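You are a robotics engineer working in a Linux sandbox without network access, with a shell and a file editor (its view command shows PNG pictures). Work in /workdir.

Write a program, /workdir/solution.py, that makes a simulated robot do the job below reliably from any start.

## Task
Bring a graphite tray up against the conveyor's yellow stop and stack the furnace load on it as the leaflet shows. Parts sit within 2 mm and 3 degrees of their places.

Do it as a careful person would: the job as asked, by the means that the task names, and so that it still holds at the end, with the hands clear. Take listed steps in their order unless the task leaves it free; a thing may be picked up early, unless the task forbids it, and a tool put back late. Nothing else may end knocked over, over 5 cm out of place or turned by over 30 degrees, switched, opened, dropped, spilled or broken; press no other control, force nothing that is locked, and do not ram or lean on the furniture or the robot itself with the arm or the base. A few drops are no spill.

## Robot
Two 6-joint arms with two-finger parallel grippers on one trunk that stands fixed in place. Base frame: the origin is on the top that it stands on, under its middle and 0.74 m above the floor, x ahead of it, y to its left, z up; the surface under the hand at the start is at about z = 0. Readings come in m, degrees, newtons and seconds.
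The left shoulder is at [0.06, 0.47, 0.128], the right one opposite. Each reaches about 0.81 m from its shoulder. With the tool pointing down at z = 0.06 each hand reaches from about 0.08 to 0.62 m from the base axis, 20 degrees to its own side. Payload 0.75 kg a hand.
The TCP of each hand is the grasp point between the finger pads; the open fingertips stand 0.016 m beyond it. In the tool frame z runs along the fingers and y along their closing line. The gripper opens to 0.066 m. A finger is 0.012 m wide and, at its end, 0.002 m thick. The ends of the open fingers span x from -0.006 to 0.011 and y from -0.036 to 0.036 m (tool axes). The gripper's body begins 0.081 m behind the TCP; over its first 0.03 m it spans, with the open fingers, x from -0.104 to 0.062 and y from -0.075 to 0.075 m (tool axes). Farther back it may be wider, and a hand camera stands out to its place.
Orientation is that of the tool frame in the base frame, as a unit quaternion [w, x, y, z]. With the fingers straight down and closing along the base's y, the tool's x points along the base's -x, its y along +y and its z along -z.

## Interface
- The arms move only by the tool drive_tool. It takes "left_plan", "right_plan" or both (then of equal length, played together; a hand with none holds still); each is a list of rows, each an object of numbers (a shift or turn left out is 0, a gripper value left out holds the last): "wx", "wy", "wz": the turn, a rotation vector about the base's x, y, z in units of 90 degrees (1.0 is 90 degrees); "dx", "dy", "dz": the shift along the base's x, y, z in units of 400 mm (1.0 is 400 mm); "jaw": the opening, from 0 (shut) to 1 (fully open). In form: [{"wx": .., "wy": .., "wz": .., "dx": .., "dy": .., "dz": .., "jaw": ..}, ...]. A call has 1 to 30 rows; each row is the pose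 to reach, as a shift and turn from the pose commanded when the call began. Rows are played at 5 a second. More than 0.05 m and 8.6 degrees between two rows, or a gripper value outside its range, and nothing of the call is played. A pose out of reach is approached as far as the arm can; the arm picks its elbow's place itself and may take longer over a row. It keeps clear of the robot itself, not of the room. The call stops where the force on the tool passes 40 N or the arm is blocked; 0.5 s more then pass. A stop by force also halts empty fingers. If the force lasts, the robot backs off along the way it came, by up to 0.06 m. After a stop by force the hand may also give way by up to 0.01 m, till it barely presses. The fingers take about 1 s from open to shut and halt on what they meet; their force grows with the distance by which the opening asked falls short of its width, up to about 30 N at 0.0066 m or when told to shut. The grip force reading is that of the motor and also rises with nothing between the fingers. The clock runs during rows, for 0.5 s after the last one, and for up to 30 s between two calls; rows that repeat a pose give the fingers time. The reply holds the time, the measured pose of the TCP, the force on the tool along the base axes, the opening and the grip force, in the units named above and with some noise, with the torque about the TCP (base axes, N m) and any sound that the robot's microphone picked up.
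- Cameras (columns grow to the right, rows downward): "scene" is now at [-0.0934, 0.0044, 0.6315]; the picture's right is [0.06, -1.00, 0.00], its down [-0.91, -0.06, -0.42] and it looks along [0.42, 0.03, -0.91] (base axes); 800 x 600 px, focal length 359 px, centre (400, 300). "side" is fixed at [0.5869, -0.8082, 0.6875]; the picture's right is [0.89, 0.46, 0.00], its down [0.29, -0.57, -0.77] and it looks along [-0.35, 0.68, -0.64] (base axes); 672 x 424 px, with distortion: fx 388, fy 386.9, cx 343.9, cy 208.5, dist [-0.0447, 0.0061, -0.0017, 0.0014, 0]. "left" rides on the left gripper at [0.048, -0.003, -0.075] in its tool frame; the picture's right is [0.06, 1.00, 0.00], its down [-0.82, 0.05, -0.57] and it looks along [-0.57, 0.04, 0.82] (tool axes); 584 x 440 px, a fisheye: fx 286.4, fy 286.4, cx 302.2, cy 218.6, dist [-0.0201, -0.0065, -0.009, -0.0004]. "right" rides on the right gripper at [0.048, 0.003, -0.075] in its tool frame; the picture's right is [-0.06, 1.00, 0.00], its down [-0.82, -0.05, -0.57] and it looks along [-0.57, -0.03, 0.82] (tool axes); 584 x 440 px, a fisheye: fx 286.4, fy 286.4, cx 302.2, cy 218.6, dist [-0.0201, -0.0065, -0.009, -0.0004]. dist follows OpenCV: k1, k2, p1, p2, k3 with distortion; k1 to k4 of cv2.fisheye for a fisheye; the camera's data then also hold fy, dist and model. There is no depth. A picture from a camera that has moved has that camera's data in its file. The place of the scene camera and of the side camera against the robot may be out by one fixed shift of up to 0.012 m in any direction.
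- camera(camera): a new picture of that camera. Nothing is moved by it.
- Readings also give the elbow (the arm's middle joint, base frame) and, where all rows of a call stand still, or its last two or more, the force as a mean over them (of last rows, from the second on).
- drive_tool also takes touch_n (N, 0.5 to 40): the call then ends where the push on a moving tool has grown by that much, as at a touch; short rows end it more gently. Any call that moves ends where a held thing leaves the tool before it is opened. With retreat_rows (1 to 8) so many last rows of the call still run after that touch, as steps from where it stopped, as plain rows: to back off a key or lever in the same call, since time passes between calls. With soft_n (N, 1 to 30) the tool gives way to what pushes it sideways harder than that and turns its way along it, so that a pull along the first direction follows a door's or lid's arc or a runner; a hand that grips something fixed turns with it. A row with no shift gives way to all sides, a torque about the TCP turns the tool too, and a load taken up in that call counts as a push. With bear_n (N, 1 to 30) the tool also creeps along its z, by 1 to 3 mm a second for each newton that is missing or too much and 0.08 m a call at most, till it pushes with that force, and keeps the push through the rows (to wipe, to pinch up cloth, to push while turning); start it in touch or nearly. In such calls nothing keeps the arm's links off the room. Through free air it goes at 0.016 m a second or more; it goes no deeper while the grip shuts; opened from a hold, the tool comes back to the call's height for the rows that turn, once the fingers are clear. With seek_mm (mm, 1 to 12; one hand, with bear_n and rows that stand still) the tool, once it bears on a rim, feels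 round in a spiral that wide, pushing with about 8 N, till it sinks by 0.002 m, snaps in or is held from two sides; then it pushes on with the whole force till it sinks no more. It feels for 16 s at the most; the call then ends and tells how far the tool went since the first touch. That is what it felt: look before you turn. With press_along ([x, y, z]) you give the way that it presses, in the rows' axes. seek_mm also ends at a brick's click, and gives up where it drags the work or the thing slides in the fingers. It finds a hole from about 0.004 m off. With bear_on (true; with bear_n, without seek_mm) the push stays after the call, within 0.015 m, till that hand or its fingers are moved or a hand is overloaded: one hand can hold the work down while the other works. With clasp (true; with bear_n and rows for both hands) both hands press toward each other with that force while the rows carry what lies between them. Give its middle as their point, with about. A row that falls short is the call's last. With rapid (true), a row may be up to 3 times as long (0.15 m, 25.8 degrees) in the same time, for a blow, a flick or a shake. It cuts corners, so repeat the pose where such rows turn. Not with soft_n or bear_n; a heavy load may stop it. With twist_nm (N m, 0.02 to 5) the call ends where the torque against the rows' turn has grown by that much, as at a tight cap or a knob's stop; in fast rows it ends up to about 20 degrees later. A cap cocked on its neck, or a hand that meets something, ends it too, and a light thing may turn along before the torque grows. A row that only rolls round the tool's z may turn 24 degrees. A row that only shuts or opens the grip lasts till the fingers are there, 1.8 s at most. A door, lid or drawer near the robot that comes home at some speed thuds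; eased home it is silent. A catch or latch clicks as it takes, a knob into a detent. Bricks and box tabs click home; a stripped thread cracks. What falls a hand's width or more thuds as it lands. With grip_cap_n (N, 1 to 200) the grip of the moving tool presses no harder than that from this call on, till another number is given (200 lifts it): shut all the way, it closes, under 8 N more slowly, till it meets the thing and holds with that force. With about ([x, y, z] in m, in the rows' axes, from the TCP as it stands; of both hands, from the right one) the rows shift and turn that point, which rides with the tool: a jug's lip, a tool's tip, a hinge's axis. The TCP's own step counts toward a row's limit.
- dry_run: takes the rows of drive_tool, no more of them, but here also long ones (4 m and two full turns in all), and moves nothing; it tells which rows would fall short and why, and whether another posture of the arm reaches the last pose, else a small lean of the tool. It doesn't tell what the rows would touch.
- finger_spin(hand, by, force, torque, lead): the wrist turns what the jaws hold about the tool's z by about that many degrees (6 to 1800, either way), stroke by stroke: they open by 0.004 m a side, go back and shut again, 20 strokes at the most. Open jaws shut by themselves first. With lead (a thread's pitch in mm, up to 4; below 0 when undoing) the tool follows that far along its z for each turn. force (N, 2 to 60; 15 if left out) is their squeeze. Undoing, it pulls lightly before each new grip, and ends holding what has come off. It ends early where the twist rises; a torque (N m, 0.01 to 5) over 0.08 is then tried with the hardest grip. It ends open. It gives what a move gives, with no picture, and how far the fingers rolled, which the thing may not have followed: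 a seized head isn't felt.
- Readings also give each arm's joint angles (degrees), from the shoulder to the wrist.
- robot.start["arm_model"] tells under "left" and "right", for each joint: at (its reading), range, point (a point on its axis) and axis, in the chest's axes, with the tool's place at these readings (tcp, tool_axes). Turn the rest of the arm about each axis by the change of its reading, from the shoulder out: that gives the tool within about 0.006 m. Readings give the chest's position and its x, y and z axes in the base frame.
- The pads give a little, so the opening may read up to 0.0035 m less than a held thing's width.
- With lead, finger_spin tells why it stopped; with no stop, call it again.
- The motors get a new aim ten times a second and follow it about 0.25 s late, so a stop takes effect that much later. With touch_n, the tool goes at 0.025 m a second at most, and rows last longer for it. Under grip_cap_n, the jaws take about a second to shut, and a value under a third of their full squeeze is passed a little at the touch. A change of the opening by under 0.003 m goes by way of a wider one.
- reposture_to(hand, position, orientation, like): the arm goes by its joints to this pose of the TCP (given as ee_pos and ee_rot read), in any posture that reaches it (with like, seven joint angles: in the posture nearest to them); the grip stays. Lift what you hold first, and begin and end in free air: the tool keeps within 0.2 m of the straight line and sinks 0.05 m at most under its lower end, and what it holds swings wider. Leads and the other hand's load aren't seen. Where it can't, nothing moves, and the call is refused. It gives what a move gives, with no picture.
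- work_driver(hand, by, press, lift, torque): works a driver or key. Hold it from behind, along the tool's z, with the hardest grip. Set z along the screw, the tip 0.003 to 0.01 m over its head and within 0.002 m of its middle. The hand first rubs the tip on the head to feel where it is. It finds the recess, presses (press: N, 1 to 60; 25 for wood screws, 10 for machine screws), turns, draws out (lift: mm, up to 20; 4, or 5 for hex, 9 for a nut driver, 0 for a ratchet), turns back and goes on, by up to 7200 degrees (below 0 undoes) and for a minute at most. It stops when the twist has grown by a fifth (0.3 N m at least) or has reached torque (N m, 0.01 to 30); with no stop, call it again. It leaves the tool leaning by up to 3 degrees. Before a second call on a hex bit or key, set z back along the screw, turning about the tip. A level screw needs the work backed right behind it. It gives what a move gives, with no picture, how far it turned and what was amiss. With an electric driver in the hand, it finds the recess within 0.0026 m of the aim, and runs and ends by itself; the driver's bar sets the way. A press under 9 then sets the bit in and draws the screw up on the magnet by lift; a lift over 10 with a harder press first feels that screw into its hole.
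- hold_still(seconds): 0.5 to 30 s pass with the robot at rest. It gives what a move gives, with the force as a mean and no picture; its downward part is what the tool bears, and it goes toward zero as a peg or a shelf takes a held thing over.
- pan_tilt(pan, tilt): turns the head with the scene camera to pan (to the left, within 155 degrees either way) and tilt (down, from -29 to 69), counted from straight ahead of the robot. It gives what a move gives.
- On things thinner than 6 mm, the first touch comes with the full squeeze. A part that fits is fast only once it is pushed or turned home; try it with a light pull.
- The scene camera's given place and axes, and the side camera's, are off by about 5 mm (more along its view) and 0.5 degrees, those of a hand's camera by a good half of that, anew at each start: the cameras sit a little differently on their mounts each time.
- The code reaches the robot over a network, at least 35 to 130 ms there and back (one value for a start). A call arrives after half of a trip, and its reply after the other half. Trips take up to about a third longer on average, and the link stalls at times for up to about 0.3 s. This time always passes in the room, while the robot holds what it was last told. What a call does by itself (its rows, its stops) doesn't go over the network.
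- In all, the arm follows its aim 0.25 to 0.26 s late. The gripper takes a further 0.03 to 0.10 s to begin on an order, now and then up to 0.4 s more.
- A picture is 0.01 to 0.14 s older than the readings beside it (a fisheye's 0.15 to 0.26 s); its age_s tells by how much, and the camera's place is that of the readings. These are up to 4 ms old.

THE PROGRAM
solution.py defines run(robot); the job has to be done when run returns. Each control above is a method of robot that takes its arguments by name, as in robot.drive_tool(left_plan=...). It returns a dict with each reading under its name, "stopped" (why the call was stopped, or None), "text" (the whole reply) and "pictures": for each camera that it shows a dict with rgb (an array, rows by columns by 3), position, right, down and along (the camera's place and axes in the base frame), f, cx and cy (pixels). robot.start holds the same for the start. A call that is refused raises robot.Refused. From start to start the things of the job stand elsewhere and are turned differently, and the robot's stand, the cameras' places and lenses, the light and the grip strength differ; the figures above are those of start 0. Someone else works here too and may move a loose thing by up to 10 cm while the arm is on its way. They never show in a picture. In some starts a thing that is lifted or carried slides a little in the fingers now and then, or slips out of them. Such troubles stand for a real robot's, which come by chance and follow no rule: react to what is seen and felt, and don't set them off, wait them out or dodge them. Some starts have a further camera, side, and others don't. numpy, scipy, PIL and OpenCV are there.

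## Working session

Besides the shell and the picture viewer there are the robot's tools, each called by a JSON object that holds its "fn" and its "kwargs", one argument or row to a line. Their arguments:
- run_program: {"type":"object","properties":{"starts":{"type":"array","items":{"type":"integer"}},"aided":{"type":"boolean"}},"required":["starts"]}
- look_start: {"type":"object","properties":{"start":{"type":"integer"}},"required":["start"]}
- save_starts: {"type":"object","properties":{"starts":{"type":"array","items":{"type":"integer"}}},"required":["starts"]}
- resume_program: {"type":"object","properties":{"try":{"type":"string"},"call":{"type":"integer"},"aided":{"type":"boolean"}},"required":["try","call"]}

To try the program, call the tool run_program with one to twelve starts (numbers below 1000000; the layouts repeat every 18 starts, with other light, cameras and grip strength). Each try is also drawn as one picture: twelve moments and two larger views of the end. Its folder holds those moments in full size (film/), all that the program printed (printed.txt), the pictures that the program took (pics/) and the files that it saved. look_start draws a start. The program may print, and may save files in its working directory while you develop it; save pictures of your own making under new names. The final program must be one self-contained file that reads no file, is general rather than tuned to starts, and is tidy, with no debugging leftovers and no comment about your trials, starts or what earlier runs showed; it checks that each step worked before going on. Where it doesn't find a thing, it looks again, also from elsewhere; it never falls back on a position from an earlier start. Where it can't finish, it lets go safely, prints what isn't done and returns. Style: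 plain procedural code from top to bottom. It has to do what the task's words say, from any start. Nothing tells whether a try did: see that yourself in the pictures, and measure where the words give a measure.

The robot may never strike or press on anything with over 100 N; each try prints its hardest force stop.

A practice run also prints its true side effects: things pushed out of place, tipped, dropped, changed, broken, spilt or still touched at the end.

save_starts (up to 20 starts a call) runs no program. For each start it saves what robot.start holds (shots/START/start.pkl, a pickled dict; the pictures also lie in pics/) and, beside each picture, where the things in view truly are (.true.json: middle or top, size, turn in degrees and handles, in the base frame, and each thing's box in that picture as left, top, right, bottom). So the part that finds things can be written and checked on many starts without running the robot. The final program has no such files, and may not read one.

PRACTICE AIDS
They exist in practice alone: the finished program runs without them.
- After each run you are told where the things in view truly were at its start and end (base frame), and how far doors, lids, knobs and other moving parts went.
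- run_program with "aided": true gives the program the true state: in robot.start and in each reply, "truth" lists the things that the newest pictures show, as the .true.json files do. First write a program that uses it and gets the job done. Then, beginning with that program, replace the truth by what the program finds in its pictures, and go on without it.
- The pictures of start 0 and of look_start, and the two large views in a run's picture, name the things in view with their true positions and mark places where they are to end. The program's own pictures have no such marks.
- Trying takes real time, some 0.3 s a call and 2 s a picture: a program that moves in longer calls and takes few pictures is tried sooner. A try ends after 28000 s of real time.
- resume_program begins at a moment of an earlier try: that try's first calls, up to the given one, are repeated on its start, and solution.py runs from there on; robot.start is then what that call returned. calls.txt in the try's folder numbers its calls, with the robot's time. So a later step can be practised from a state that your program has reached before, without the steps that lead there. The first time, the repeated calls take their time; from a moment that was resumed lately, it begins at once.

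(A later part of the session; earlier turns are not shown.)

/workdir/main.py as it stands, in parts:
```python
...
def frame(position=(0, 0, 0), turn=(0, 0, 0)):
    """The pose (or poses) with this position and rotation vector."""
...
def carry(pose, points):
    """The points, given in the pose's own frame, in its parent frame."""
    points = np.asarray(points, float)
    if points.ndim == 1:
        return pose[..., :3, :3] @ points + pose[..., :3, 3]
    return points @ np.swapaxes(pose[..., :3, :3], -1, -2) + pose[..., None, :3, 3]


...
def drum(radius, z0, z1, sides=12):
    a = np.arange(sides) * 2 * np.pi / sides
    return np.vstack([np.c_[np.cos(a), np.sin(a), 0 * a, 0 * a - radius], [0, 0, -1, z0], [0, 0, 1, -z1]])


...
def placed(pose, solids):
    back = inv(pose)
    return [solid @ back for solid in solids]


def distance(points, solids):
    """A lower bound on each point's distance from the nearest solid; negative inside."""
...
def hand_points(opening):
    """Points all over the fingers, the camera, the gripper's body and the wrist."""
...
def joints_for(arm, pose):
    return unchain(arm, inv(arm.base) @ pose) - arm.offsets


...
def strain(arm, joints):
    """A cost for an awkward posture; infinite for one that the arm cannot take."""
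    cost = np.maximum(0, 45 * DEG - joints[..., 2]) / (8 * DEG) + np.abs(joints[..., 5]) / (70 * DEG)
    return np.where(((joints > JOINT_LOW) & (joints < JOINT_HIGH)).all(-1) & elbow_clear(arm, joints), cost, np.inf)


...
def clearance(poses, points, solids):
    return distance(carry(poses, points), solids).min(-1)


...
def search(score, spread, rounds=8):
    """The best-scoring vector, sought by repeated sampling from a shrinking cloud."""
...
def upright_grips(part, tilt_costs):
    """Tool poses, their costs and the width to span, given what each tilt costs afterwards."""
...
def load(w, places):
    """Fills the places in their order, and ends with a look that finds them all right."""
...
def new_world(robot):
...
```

```bash
cd /workdir; sh build.sh; cat > tmp/dry2.py <<'E'
import pickle, numpy as np, re, sys
sys.path.insert(0,'/workdir')
import main as M
d=pickle.load(open('runs/021_start0/dry.pkl','rb'))
import glob
start=pickle.load(open('shots/0/start.pkl','rb'))
class R: pass
r=R(); r.start=start
w=M.new_world(r)
print(w.arms[1].shoulder)
rows=[]
for k,(i,pose,q,c,t) in enumerate(d):
    body="robot's body" in t
    art='at its end' in t
    if art: continue
    m=re.search(r'short by ([\d.]+) m',t)
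    sh=w.arms[i].shoulder
    rows.append((k,i,body,c*1e3,np.hypot(*(pose[:2,3]-sh[:2]))*1e3,np.hypot(*pose[:2,3])*1e3,pose[2,3]*1e3,np.degrees(q),float(m.group(1))*1e3 if m else 0, t))
for r in sorted([r for r in rows if r[2]],key=lambda r:-r[3]):
    print(r[0],r[1],'c %.1f rs %.0f r0 %.0f z %.0f'%r[3:7],np.round(r[7]).astype(int),'short',r[8], re.search(r'row ([\d, ]+)',r[9]).group(1))
print('ok counts by clearance')
for lo in range(-3,50,4):
    s=[r for r in rows if lo<=r[3]<lo+4 and r[0]<420]
    s2=[r for r in rows if lo<=r[3]<lo+4 and r[0]>=420]
    print(lo,len(s),sum(r[2] for r in s),'| mast',len(s2),sum(r[2] for r in s2))
E
python3 tmp/dry2.py
```

```text
[ 0.06   -0.4699  0.1278]
109 1 c 23.7 rs 193 r0 667 z 26 [-108  -91  141   34   50 -145] short 5.0 13 
374 1 c 22.7 rs 164 r0 484 z 26 [ 22 -93 138  -9  55  94] short 19.0 13 
66 1 c 22.1 rs 161 r0 561 z 26 [-24 -94 138   7  55 -91] short 8.0 12, 13 
640 0 c 21.1 rs 615 r0 162 z 26 [-94 -24  30  15  74 -26] short 98.0 10, 11, 12, 13 
134 1 c 20.3 rs 157 r0 512 z 26 [  7 -94 139  -4  56 -85] short 17.0 13 
410 1 c 19.6 rs 157 r0 318 z 26 [ 97 -93 138  -5  56 -74] short 15.0 13 
8 1 c 18.7 rs 172 r0 551 z 26 [ -11  -99  142    0   47 -101] short 14.0 13 
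341 1 c 18.5 rs 171 r0 391 z 25 [  14  -89  141   32   57 -121] short 17.0 12, 13 
309 1 c 17.4 rs 202 r0 381 z 26 [  26 -100  147   35   37 -114] short 9.0 13 
116 1 c 16.2 rs 168 r0 404 z 26 [ 23 -94 140  19  54 -97] short 5.0 12, 13 
385 1 c 15.1 rs 193 r0 568 z 26 [ -41  -95  145   40   46 -117] short 15.0 12, 13 
483 1 c 12.8 rs 654 r0 202 z 26 [108 -28  42  -3  49 -13] short 5.0 9, 10, 11, 12, 13 
315 1 c 11.5 rs 157 r0 368 z 26 [ 60 -93 138  -2  57 -65] short 17.0 13 
301 1 c 10.6 rs 181 r0 405 z 26 [ 19 -93 140  25  51 -93] short 15.0 13 
177 1 c 9.7 rs 133 r0 359 z 25 [138 -91 139 -11  62   6] short 9.0 12, 13 
521 1 c 8.9 rs 629 r0 181 z 26 [ 94 -28  41 -24  60  39] short 95.0 10, 11, 12, 13 
4 1 c 8.7 rs 176 r0 591 z 26 [ -3 -94 142 -27  52  98] short 3.0 12, 13 
17 1 c 8.7 rs 147 r0 447 z 76 [  20 -103  134    5   71   68] short 18.0 13 
280 1 c 8.6 rs 163 r0 613 z 26 [ -70  -91  139   23   57 -139] short 26.0 13 
349 1 c 8.5 rs 187 r0 660 z 26 [-103 -104  148   21   37  -99] short 24.0 12, 13 
55 1 c 8.4 rs 147 r0 442 z 26 [ 24 -97 141   5  56 -89] short 4.0 11, 12, 13 
381 1 c 8.3 rs 153 r0 523 z 25 [ -36  -90  142   29   60 -127] short 9.0 11, 12, 13 
140 1 c 8.0 rs 182 r0 333 z 26 [  66 -104  146    0   38   96] short 16.0 13 
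368 1 c 8.0 rs 206 r0 273 z 26 [  98 -106  152   27   23  -26] short 15.0 13 
118 1 c 7.1 rs 137 r0 447 z 26 [ 20 -96 141   5  58  16] short 5.0 13 
100 1 c 6.9 rs 163 r0 398 z 25 [ 24 -92 139  19  56  42] short 12.0 12, 13 
193 1 c 6.5 rs 146 r0 606 z 26 [ -63  -94  139    7   58 -117] short 14.0 12, 13 
113 1 c 6.5 rs 144 r0 572 z 76 [ -21 -106  136   -7   70   95] short 23.0 13 
210 1 c 6.4 rs 144 r0 431 z 26 [ 52 -95 142 -16  57 111] short 8.0 11, 12, 13 
215 1 c 6.3 rs 187 r0 659 z 26 [-104  -99  143   19   43   48] short 5.0 13 
390 1 c 5.9 rs 150 r0 517 z 26 [ -8 -95 140   6  56  23] short 16.0 13 
383 1 c 5.8 rs 163 r0 546 z 26 [ 15 -88 138 -24  60 146] short 6.0 13 
679 0 c 5.4 rs 610 r0 136 z 26 [-98 -25  31   3  74  82] short 90.0 10, 11, 12, 13 
328 1 c 4.7 rs 171 r0 308 z 26 [  92 -106  149   23   41  -40] short 9.0 13 
158 1 c 4.7 rs 142 r0 482 z 26 [  9 -97 141   3  56  81] short 4.0 11, 12, 13 
424 1 c 4.3 rs 643 r0 175 z 76 [104 -26  25  -9  71  25] short 96.0 10, 11, 12, 13 
354 1 c 4.0 rs 143 r0 350 z 26 [ 86 -97 142 -12  56 -78] short 21.0 12, 13 
266 1 c 3.8 rs 178 r0 404 z 26 [ 58 -96 141 -21  50  77] short 11.0 13 
348 1 c 3.6 rs 169 r0 603 z 27 [ -39  -99  142    3   48 -118] short 11.0 12, 13 
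141 1 c 3.6 rs 170 r0 642 z 26 [-121  -94  144   33   54 -110] short 23.0 12, 13 
63 1 c 3.2 rs 139 r0 579 z 26 [-32 -98 142  -4  57 -79] short 14.0 11, 12, 13 
131 1 c 3.1 rs 157 r0 478 z 26 [ 12 -93 138   3  57 -47] short 9.0 13 
361 1 c 2.8 rs 109 r0 463 z 75 [ 30 -96 134  -6  82 153] short 26.0 13 
268 1 c 2.6 rs 153 r0 588 z 27 [ -46 -102  144   11   50 -114] short 10.0 11, 12, 13 
378 1 c 2.3 rs 177 r0 430 z 26 [  13 -106  150   27   39 -109] short 9.0 11, 12, 13 
350 1 c 1.8 rs 118 r0 426 z 25 [ 36 -94 141   2  62   3] short 11.0 12, 13 
81 1 c 1.4 rs 190 r0 663 z 26 [ -75 -104  147  -14   35   85] short 9.0 13 
429 1 c 1.1 rs 597 r0 126 z 26 [ 93 -34  51   6  57  13] short 69.0 10, 11, 12, 13 
220 1 c 1.0 rs 140 r0 437 z 25 [ 12 -96 143  16  57  70] short 12.0 11, 12, 13 
214 1 c 0.9 rs 197 r0 277 z 26 [ 115 -103  148  -25   34   96] short 16.0 12, 13 
295 1 c 0.9 rs 136 r0 609 z 26 [-113  -92  141   19   61 -127] short 14.0 11, 12, 13 
416 1 c 0.5 rs 89 r0 548 z 75 [ -47  -99  137    0   83 -162] short 14.0 12, 13 
302 1 c -0.7 rs 153 r0 447 z 25 [ 11 -91 138  14  59  30] short 16.0 13 
105 1 c -0.9 rs 197 r0 574 z 26 [ -20 -109  153   17   23   -8] short 17.0 13 
238 1 c -0.9 rs 120 r0 365 z 75 [  82 -103  136   -4   76  -11] short 3.0 12, 13 
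114 1 c -1.4 rs 162 r0 337 z 26 [113 -96 140  11  53 -73] short 25.0 13 
194 1 c -1.6 rs 139 r0 395 z 76 [  52 -105  136   -2   71  -69] short 20.0 13 
466 1 c -1.7 rs 589 r0 129 z 76 [ 95 -31  33 -12  80 -74] short 94.0 10, 11, 12, 13 
211 1 c -2.0 rs 177 r0 297 z 26 [123 -96 143 -26  50 146] short 10.0 12, 13 
347 1 c -2.2 rs 147 r0 330 z 76 [ 112 -105  135   -4   69   73] short 23.0 13 
65 1 c -2.3 rs 152 r0 323 z 25 [ 92 -94 139  11  57  31] short 15.0 13 
258 1 c -3.0 rs 152 r0 626 z 26 [-85 -96 141   7  55 -72] short 16.0 13 
ok counts by clearance
-3 29 13 | mast 26 1
1 26 13 | mast 22 2
5 32 16 | mast 15 2
9 23 3 | mast 11 1
13 24 2 | mast 25 0
17 29 5 | mast 21 0
21 26 3 | mast 15 1
25 24 0 | mast 19 0
29 25 0 | mast 17 0
33 30 0 | mast 19 0
37 34 0 | mast 22 0
41 29 0 | mast 21 0
45 26 0 | mast 18 0
49 6 0 | mast 4 0
```

```bash
cd /workdir; cat >> tmp/dry2.py <<'E'
print('by elbow')
for lo in range(110,165,4):
    s=[r for r in rows if lo<=r[7][2]<lo+4 and r[0]<420]
    print(lo,len(s),sum(r[2] for r in s),' c>10:',sum(r[3]>10 for r in s),sum(r[2] and r[3]>10 for r in s))
# best grips by distance
arm=w.arms[1]
for rs in (0.11,0.12,0.13,0.14,0.16,0.18,0.2):
  for ang in (20,90):
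    part=M.Record(kind='bush',pose=M.frame(np.r_[arm.shoulder[:2]+rs*np.array([np.cos(ang*M.DEG),np.sin(ang*M.DEG)]),0]))
    poses,costs,width=M.upright_grips(part,0*M.TILTS)[0]
    ways=poses[:,None]@M.frame(np.outer((0,1),(0,0,-M.HOVER)))
    q=M.joints_for(arm,ways); st=M.strain(arm,q).max(1)
    c=M.clearance(ways,M.hand_points(0.036),w.fixtures).min(1)
    ok=np.isfinite(st)
    best=np.argmax(np.where(ok,c,-1))
    print(rs,ang,'best c %.1f'%(c[best]*1e3),np.round(np.degrees(q[best,0])),'n>25mm',(ok&(c>0.025)).sum(),'n>15',(ok&(c>0.015)).sum(),'n>1',(ok&(c>0.001)).sum())
E
python3 tmp/dry2.py | sed -n '/by elbow/,$p'
python3 - <<'E'
import json,glob,numpy as np
res=[]
for s in range(18):
    P=[]
    for f in glob.glob(f'/workdir/shots/{s}/pics/*.true.json'):
        d=json.load(open(f))
        items=d if isinstance(d,list) else d.get('things',d)
        if s==0 and not P: print(str(items)[:400])
        for t in items:
            try:
                p=t.get('middle') or t.get('top')
                if any(k in t['name'] for k in ('ring','post','bush')): P.append((t['name'],p))
            except Exception as e: pass
    if P:
        dd=[(np.hypot(p[0]-0.06,p[1]+0.47),n) for n,p in P]
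        d0=[(np.hypot(p[0],p[1]),n) for n,p in P]
        print(s,min(dd),min(d0))
E
```

```text
by elbow
110 0 0  c>10: 0 0
114 0 0  c>10: 0 0
118 3 0  c>10: 3 0
122 19 0  c>10: 19 0
126 40 0  c>10: 35 0
130 69 1  c>10: 53 0
134 75 9  c>10: 60 1
138 100 29  c>10: 69 9
142 39 7  c>10: 26 1
146 15 7  c>10: 5 1
150 3 2  c>10: 1 0
154 0 0  c>10: 0 0
158 0 0  c>10: 0 0
162 0 0  c>10: 0 0
0.11 20 best c 1.4 [ 13. -91. 140.   4.  63. -18.] n>25mm 0 n>15 0 n>1 2
0.11 90 best c 1.9 [ 90. -93. 141.  -0.  62.   0.] n>25mm 0 n>15 0 n>1 1
0.12 20 best c 11.2 [ 13. -89. 138.   5.  63. -18.] n>25mm 0 n>15 0 n>1 55
0.12 90 best c 11.9 [ 90. -91. 139.  -0.  62.   0.] n>25mm 0 n>15 0 n>1 52
0.13 20 best c 21.1 [ 14. -88. 136.   5.  63. -17.] n>25mm 0 n>15 22 n>1 120
0.13 90 best c 21.9 [ 90. -89. 137.   0.  62.   0.] n>25mm 0 n>15 26 n>1 124
0.14 20 best c 30.9 [ 14. -86. 134.   5.  64. -17.] n>25mm 18 n>15 86 n>1 339
0.14 90 best c 31.9 [ 90. -87. 135.   0.  62.   0.] n>25mm 26 n>15 96 n>1 334
0.16 20 best c 50.3 [ 14. -82. 130.   5.  64. -17.] n>25mm 163 n>15 460 n>1 803
0.16 90 best c 51.9 [ 90. -84. 131.   0.  63.   0.] n>25mm 213 n>15 449 n>1 912
0.18 20 best c 69.2 [ 23. -81. 127.  -3.  63.  -5.] n>25mm 747 n>15 956 n>1 1386
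0.18 90 best c 71.7 [ 90. -81. 127.   0.  63.   0.] n>25mm 632 n>15 979 n>1 1336
0.2 20 best c 85.1 [ 23. -78. 124.  -3.  64.  -6.] n>25mm 1146 n>15 1429 n>1 1752
0.2 90 best c 77.7 [ 90. -85. 129.   0.  55.   0.] n>25mm 1115 n>15 1480 n>1 1723
[{'name': 'pocketed graphite tray', 'centre': [0.3, 0.115, 0.06], 'size': [0.245, 0.17, 0.027], 'yaw': -89.0, 'tilt': 0, 'foot_top_z': [0.046, 0.073], 'handles': [[0.3, 0.115, 0.064]], 'box': [358, 139, 442, 196]}, {'name': 'pocketed graphite tray', 'centre': [0.3, 0.398, 0.06], 'size': [0.245, 0.17, 0.027], 'yaw': -91.0, 'tilt': 0, 'foot_top_z': [0.046, 0.073], 'handles': [[0.3, 0.398, 0.064]], 'Traceback (most recent call last):
  File "<stdin>", line 15, in <module>
TypeError: 'NoneType' object is not subscriptable
```

```bash
cd /workdir; cat > tmp/dry3.py <<'E'
import pickle, numpy as np, re, sys
sys.path.insert(0,'/workdir')
import main as M
d=pickle.load(open('runs/021_start0/dry.pkl','rb'))
start=pickle.load(open('shots/0/start.pkl','rb'))
class R: pass
r=R(); r.start=start
w=M.new_world(r)
arm=w.arms[1]
D=[x for x in d[:420] if 'at its end' not in x[4]]
poses=np.array([x[1] for x in D]); bad=np.array(["robot's body" in x[4] for x in D])
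pts=M.hand_points(0.04)
for z0,z1 in ((0,0.18),(0.05,0.18),(0,0.12),(0,0.25),(0,0.1)):
    sol=M.placed(M.frame(arm.shoulder*(1,1,0)),[M.drum(0.075,z0,z1,24)])
    c=M.clearance(poses,pts,sol)*1e3
    print(z0,z1,[(lo,int(((c>=lo)&(c<lo+5)).sum()),int((bad&(c>=lo)&(c<lo+5)).sum())) for lo in range(-5,45,5)], 'bad max',np.sort(c[bad])[-4:].round(1))
# which point is closest
sol=M.placed(M.frame(arm.shoulder*(1,1,0)),[M.drum(0.075,0,0.18,24)])
dist=M.distance(M.carry(poses,pts),sol)
for k in np.argsort(-dist.min(1)*bad)[:20]:
    j=dist[k].argmin(); print(round(dist[k,j]*1e3,1),np.round(pts[j]*1e3),np.round(M.carry(poses[k],pts[j])[2]*1e3),np.degrees(D[k][2]).round(), re.search(r'short by ([\d.]+)',D[k][4]).group(1), 'dir to shoulder in tool',np.round(M.carry(M.inv(poses[k]),arm.shoulder)*1e3))
E
python3 tmp/dry3.py
```

```text
0 0.18 [(-5, 12, 6), (0, 39, 16), (5, 35, 17), (10, 32, 6), (15, 34, 5), (20, 31, 4), (25, 29, 1), (30, 34, 0), (35, 31, 0), (40, 41, 0)] bad max [21.5 23.3 23.7 25.8]
0.05 0.18 [(-5, 12, 6), (0, 39, 16), (5, 35, 17), (10, 32, 6), (15, 34, 5), (20, 31, 4), (25, 29, 1), (30, 34, 0), (35, 31, 0), (40, 41, 0)] bad max [21.5 23.3 23.7 25.8]
0 0.12 [(-5, 2, 2), (0, 13, 11), (5, 25, 13), (10, 28, 11), (15, 33, 8), (20, 34, 5), (25, 33, 5), (30, 28, 0), (35, 43, 0), (40, 42, 0)] bad max [26.7 26.9 29.4 30. ]
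0 0.25 [(-5, 10, 5), (0, 39, 14), (5, 36, 16), (10, 26, 6), (15, 33, 5), (20, 27, 4), (25, 35, 1), (30, 33, 0), (35, 29, 0), (40, 38, 0)] bad max [21.5 23.3 23.7 25.8]
0 0.1 [(-5, 0, 0), (0, 5, 5), (5, 10, 6), (10, 25, 13), (15, 32, 16), (20, 26, 9), (25, 29, 6), (30, 39, 0), (35, 38, 0), (40, 41, 0)] bad max [27.1 28.  29.4 30. ]
25.8 [ 12. -75. -81.] 117.0 [ 22. -93. 138.  -9.  55.  94.] 0.019 dir to shoulder in tool [  19. -176.  -75.]
23.7 [-110.   75. -140.] 185.0 [-108.  -91.  141.   34.   50. -145.] 0.005 dir to shoulder in tool [ -59.  175. -117.]
23.3 [ 12.  75. -81.] 118.0 [-24. -94. 138.   7.  55. -91.] 0.008 dir to shoulder in tool [ 21. 174. -74.]
21.5 [ -4.  75. -81.] 118.0 [  7. -94. 139.  -4.  56. -85.] 0.017 dir to shoulder in tool [  2. 172. -73.]
20.7 [ 29.  75. -81.] 121.0 [ 97. -93. 138.  -5.  56. -74.] 0.015 dir to shoulder in tool [ 28. 171. -71.]
19.7 [ 29.  75. -81.] 93.0 [  14.  -89.  141.   32.   57. -121.] 0.017 dir to shoulder in tool [ 14. 174. -96.]
18.7 [-38.  75. -81.] 107.0 [ -11.  -99.  142.   -0.   47. -101.] 0.014 dir to shoulder in tool [ -32.  169. -101.]
17.8 [ 45.  75. -81.] 105.0 [ 23. -94. 140.  19.  54. -97.] 0.005 dir to shoulder in tool [ 42. 171. -87.]
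17.4 [  62.   75. -140.] 120.0 [  26. -100.  147.   35.   37. -114.] 0.009 dir to shoulder in tool [  34.  163. -153.]
15.9 [ 62.  75. -81.] 69.0 [ -41.  -95.  145.   40.   46. -117.] 0.015 dir to shoulder in tool [  40.  166. -136.]
12.7 [ 64.  16. -62.] 101.0 [138. -91. 139. -11.  62.   6.] 0.009 dir to shoulder in tool [156.  22. -60.]
12.4 [ 62.  75. -81.] 96.0 [ 19. -93. 140.  25.  51. -93.] 0.015 dir to shoulder in tool [  75.  165. -103.]
12.1 [ 62.  75. -81.] 125.0 [ 60. -93. 138.  -2.  57. -65.] 0.017 dir to shoulder in tool [ 66. 162. -68.]
10.4 [ 12.  75. -81.] 101.0 [ -36.  -90.  142.   29.   60. -127.] 0.009 dir to shoulder in tool [ -7. 163. -86.]
10.2 [-71.  75. -81.] 128.0 [ -70.  -91.  139.   23.   57. -139.] 0.026 dir to shoulder in tool [-68. 160. -82.]
10.0 [ 12.  75. -81.] 118.0 [ 24. -97. 141.   5.  56. -89.] 0.004 dir to shoulder in tool [ 19. 161. -76.]
9.2 [ 45. -75. -81.] 175.0 [  20. -103.  134.    5.   71.   68.] 0.018 dir to shoulder in tool [  37. -150.  -21.]
9.2 [  62.   75. -140.] 133.0 [-103. -104.  148.   21.   37.  -99.] 0.024 dir to shoulder in tool [  34.  155. -142.]
8.7 [ 62. -75. -81.] 93.0 [ -3. -94. 142. -27.  52.  98.] 0.003 dir to shoulder in tool [  63. -163. -104.]
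8.3 [  50.    0. -190.] 178.0 [  98. -106.  152.   27.   23.  -26.] 0.015 dir to shoulder in tool [ 147.   -2. -177.]
```

```bash
cd /workdir; cat > tmp/dry4.py <<'E'
import pickle, numpy as np, re, sys
sys.path.insert(0,'/workdir')
import main as M
start=pickle.load(open('shots/0/start.pkl','rb'))
class R: pass
r=R(); r.start=start
w=M.new_world(r)
arm=w.arms[1]
for R_ in (0.075,0.085,0.092,0.1):
  fix=M.placed(M.frame(arm.shoulder*(1,1,0)),[M.drum(0.105,0,0.02),M.drum(R_,0,0.18)])
  out=[]
  for rs in (0.11,0.12,0.125,0.13,0.14,0.15,0.16):
    ang=45
    part=M.Record(kind='bush',pose=M.frame(np.r_[arm.shoulder[:2]+rs*np.array([np.cos(ang*M.DEG),np.sin(ang*M.DEG)]),0]))
    poses,costs,width=M.upright_grips(part,0*M.TILTS)[0]
    ways=poses[:,None]@M.frame(np.outer((0,1),(0,0,-M.HOVER)))
    q=M.joints_for(arm,ways); st=M.strain(arm,q).max(1)
    c=M.clearance(ways,M.hand_points(0.036),fix).min(1)
    ok=np.isfinite(st)
    out.append('%.3f: c %.0f n %d'%(rs,c[ok].max()*1e3,(ok&(c>0.001)).sum()))
  print(R_,out)
E
python3 tmp/dry4.py
python3 - <<'E'
import json,glob,numpy as np
for s in range(18):
    P=[]
    for f in glob.glob(f'/workdir/shots/{s}/pics/*.true.json'):
        for t in json.load(open(f)):
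            if any(k in t['name'] for k in ('ring','post','bush')): P.append((t['name'][:12],t.get('centre') or t.get('top') or t.get('middle')))
    if P:
        dd=[(round(np.hypot(p[0]-0.06,p[1]+0.47),3),n) for n,p in P]
        d0=[(round(np.hypot(p[0],p[1]),3),n) for n,p in P]
        print(s,min(dd),min(d0))
E
```

```text
0.075 ['0.110: c 3 n 4', '0.120: c 13 n 52', '0.125: c 17 n 91', '0.130: c 22 n 123', '0.140: c 32 n 400', '0.150: c 42 n 504', '0.160: c 51 n 916']
0.085 ['0.110: c -5 n 0', '0.120: c 5 n 9', '0.125: c 10 n 28', '0.130: c 15 n 52', '0.140: c 24 n 118', '0.150: c 34 n 394', '0.160: c 44 n 497']
0.092 ['0.110: c -12 n 0', '0.120: c -2 n 0', '0.125: c 3 n 2', '0.130: c 8 n 19', '0.140: c 17 n 65', '0.150: c 27 n 130', '0.160: c 37 n 417']
0.1 ['0.110: c -20 n 0', '0.120: c -10 n 0', '0.125: c -5 n 0', '0.130: c -0 n 0', '0.140: c 9 n 24', '0.150: c 19 n 78', '0.160: c 29 n 146']Traceback (most recent call last):
  File "<stdin>", line 6, in <module>
  File "<stdin>", line 6, in <genexpr>
TypeError: string indices must be integers, not 'str'
```

```bash
cd /workdir; cat tmp/reach.py; ls runs | awk -F_ '{print $1}' | uniq -c | tail -12; python3 tmp/reach.py 014 015 016 017 018 020 2>&1 | cut -c1-260 | tail -30; cat ed.py; cat hooks.py
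```

```text
import pickle,glob,re,collections,sys
C=collections.Counter(); ex={}
for run in sorted(sum((glob.glob(f'/workdir/runs/{r}_start*/calls.pkl') for r in sys.argv[1:]),[])):
    f=open(run,'rb'); i=-1
    while True:
        try: n,k,r=pickle.load(f)
        except Exception: break
        i+=1
        if n!='drive_tool': continue
        for t in r['text'].split('\n'):
            if re.match(r'^(t|left_|right_|chest|head)',t) or 'allow a turn' in t or 'truth' in t: continue
            key=re.sub(r'-?\d+\.?\d*','#',t)[:170]
            h='left' if 'left_plan' in k else 'right'
            C[key]+=1; ex.setdefault(key,[]).append((run[14:].split('/')[0],i,r[h+'_joint angles'],r[h+'_ee_pos']))
            if 'reach' in t and '-keys' in sys.argv: print({k:v for k,v in r.items() if k not in ('text','pictures','truth')}); sys.argv.remove('-keys')
for k,v in C.most_common(25):
    print(v,k); 
    if 'reach' in k:
        seen=set()
        for e in ex[k]:
            if e[0] not in seen and len(seen)<8: seen.add(e[0]); print('     ',e)
      4 010
      3 011
      4 012
      4 013
      4 014
      4 015
      6 016
      8 017
      8 018
     12 019
      4 020
      1 021
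10 right hand out of reach, approached as far as the arm can: row # (row #: the arm would meet the robot's body; short by # m and # degrees)
      ('015_start36', 500, [54.1, -21.7, 0.0, 152.7, 5.5, 59.4, -0.7], [0.1261, -0.3508, 0.0359])
      ('017_start47', 210, [84.6, -27.8, 0.0, 157.8, 0.6, 51.6, -4.0], [0.0714, -0.3334, 0.0284])
      ('018_start54', 531, [53.9, -21.9, 0.0, 152.8, 5.6, 59.2, -0.3], [0.126, -0.3508, 0.036])
      ('020_start1008', 507, [53.0, -28.6, 0.0, 154.5, 6.4, 59.3, -1.9], [0.1258, -0.3511, 0.0463])
5 stopped in row # (right hand): the held thing left the tool; the commanded pose is now the measured one
2 stopped in row # (left hand): the held thing left the tool; the commanded pose is now the measured one
1 heard: thud
def sub(f,a,b,n=1):
    f='/workdir/src/'+f if '/' not in f else f
    s=open(f).read(); assert a in s,(f,a); assert n==0 or s.count(a)==n,(s.count(a),a); open(f,'w').write(s.replace(a,b))
"""Development prints, patched over the program's functions."""
import numpy as np, time
np.set_printoptions(suppress=True,precision=2,linewidth=200)
def install(M,robot):
    def wrap(name,after,before=None):
        f=getattr(M,name,None)
        if f is None: return
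        def g(*a,**k):
            try: before and before(*a,**k)
            except Exception as e: print('hook',name,repr(e))
            r=f(*a,**k)
            try: after and after(r,*a,**k)
            except Exception as e: print('hook',name,repr(e))
            return r
        setattr(M,name,g)
    def P(*a): print(f'[{robot.n} {robot.t:.0f}s]',*a,flush=True)
    M.P=P; D=np.degrees; mm=lambda p:p[:3,3]*1000
    def truth(name,near):
        c=[t for t in (robot.truth or []) if name in t['name']]
        if not c: return None
        t=min(c,key=lambda t:np.linalg.norm(np.array(t['centre'])-near[:3]))
        return ([round(1000*v) for v in t['centre']],t['tilt'],t['yaw']) if np.hypot(*(np.array(t['centre'][:2])-near[:2]))<0.03 else None
    M.truth=truth
    def desc(p): return f"{p.kind}({','.join(str(round(v*1000)) for v in M.centre_of(p))} lean {D(M.lean_of(p.pose)):.0f} to {D(np.arctan2(p.pose[1,2],p.pose[0,2])):.0f})"
    M.desc=desc
    def ph(pic,w,arm):
        pic.n=robot.n
        P('photo',arm.name,pic.fitted,'off',(M.carry(w.conveyor@M.inv(pic.conveyor),M.tool_at(arm)[:3,3])*1000-mm(M.tool_at(arm))).round(1) if pic.fitted else '',pic.matched/(pic.shown+1e-9),pic.shown.astype(int),{k:(mm(M.inv(pic.conveyor)@v),D(M.turn_of(M.inv(pic.conveyor)@v))) for k,v in pic.trays.items()}.__repr__().replace('array','')) if hasattr(pic,'matched') else P('photo',arm.name)
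    wrap('photo',ph)
    def cal(r,w,arm,v): P('CAL',arm.name,[int(100*p.matched[0]/p.shown[0]) for p in r],D(arm.offsets),'mount',mm(arm.mount),'base',(M.carry(arm.base,arm.shoulder)-arm.shoulder)*1000,D(M.turn_of(arm.base)))
    wrap('calibrate',cal)
    wrap('find_conveyor',lambda r,w:P('conveyor',mm(w.conveyor),D(M.turn_of(w.conveyor))))
    wrap('find_card',lambda r,w,p:P('card',r,mm(w.card),D(M.turn_of(w.card))))
    wrap('note_parts',lambda r,w,p:P('parts',len(w.parts),''.join(sorted(q.kind[0] for q in M.loose_parts(w))),*[f'ODD {desc(q)} {truth(q.kind,M.centre_of(q))}' for q in M.loose_parts(w) if M.fallen(q) or q.pose[2,3]>.02]))
    def tv(r,w,arm,goal,o=None): P('travel',arm.name,mm(M.tool_at(arm,goal)),'q',D(goal).round(),'miss',D(arm.joints-goal))
    wrap('travel',tv)
    n0=[0]
    def st0(*a,**k): n0[0]=robot.n
    def st(r,w,arm,goal,*a,**k): P('settle',robot.n-n0[0],'miss',mm(M.tool_at(arm))-mm(M.tool_at(arm,goal)),'bias',D(arm.bias))
    wrap('settle',st,st0)
    wrap('descend',lambda r,w,arm,pose,*a:P('descend miss',mm(M.tool_at(arm))-mm(pose),D(M.turn_of(M.tool_at(arm)@M.inv(pose))),'tilt',round(180-D(M.lean_of(pose)))))
    wrap('close_on',lambda r,w,arm,t,*a:P('CLOSED',t.kind,round(arm.opening*1000,1),'grip',mm(arm.grip),arm.grip[:3,2]))
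    wrap('pick',None,lambda w,arm,part,*a:P('PICK',arm.name,desc(part),truth(part.kind,M.centre_of(part))))
    wrap('measure_grip',lambda r,w,arm,pic:P('inhand',r,mm(arm.grip),D(arm.grip[:2,2]),'grasp',mm(arm.grasp)))
    def lo(r,w,arm,target,*a):
        P('LOWERED',arm.holds.kind,mm(arm.holds.pose)-mm(target),'lean',D(arm.holds.pose[:2,2]),'tool',round(180-D(M.lean_of(M.tool_at(arm)))),'F',arm.reading[arm.name+'_ft_force'])
    wrap('lower_onto',lo)
    def sp(f,w,pic,place):
        if f.clear: P('  sight',place.kind,mm(place.seat)[:2],f'pic {pic.n} sight {f.sight:.2f} match {f.match:.2f} lean {D(f.lean):.1f}','T' if f.telling else '',truth(place.kind,mm(place.tray.pose@place.seat)/1000+(0,0,.01)))
    wrap('sight_place',sp)
    wrap('guide',lambda r,w,p,*a:P('guided',mm(w.arms[0].holds.pose)-mm(p),D(M.turn_of(w.arms[0].holds.pose@M.inv(p))),'bias',D(w.arms[0].bias)))
    wrap('sight_tray',lambda r,w,t,p:P('SIGHT',mm(M.inv(r)@t.pose),D(M.turn_of(M.inv(r)@t.pose)),'tool',mm(M.tool_at(w.arms[0])),'F',w.arms[0].reading['left_ft_force'],truth('tray',t.pose[:3,3])))
    wrap('release_tray',lambda r,w,t:P('TRAY SET',mm(M.inv(w.conveyor)@t.pose),D(M.turn_of(M.inv(w.conveyor)@t.pose)),truth('tray',t.pose[:3,3])))
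    wrap('refind_tray',lambda r,w,t:P('REFOUND',mm(t.pose),D(M.turn_of(t.pose)),truth('tray',t.pose[:3,3])))
    wrap('push_tray',None,lambda w,t,way:P('PUSH',way))
    oft=M.fit_thing
    def ft(w,pic,kind,pose,*a):
        r=oft(w,pic,kind,pose,*a)
        if __import__('sys')._getframe(1).f_code.co_name=='descend': P('  last look',f'{r.sight:.2f} {r.match:.2f}',mm(r.pose)-mm(pose))
        return r
    M.fit_thing=ft
    wrap('put_aside',lambda r,w,arm,t:P('ASIDE'))
    wrap('recover',lambda r,w:P('RECOVERED',len(w.parts)))
    wrap('inspect',lambda r,w,p:P('INSPECTED',[q.done for q in p]),lambda w,p:P('INSPECT'))
    wrap('survey',lambda r,w:P('SURVEY',len(w.parts),''.join(sorted(q.kind[0] for q in w.parts))))
    for s in ('make_room','square_up','stack_tray'): wrap(s,None,lambda w,s=s:P(s.upper()))
    od=M.drive
    def dr(w,arm,path,*a,**k):
        r=od(w,arm,path,*a,**k)
        if __import__('sys')._getframe(1).f_code.co_name=='descend': P('  descent goal q',D(path[-1]).round(1),'miss',D(arm.joints-path[-1]),mm(M.tool_at(arm))-mm(M.tool_at(arm,path[-1])),'bias',D(arm.bias),'F',arm.reading[arm.name+'_ft_force'],arm.reading['text'][:0])
        return r
    M.drive=dr
```

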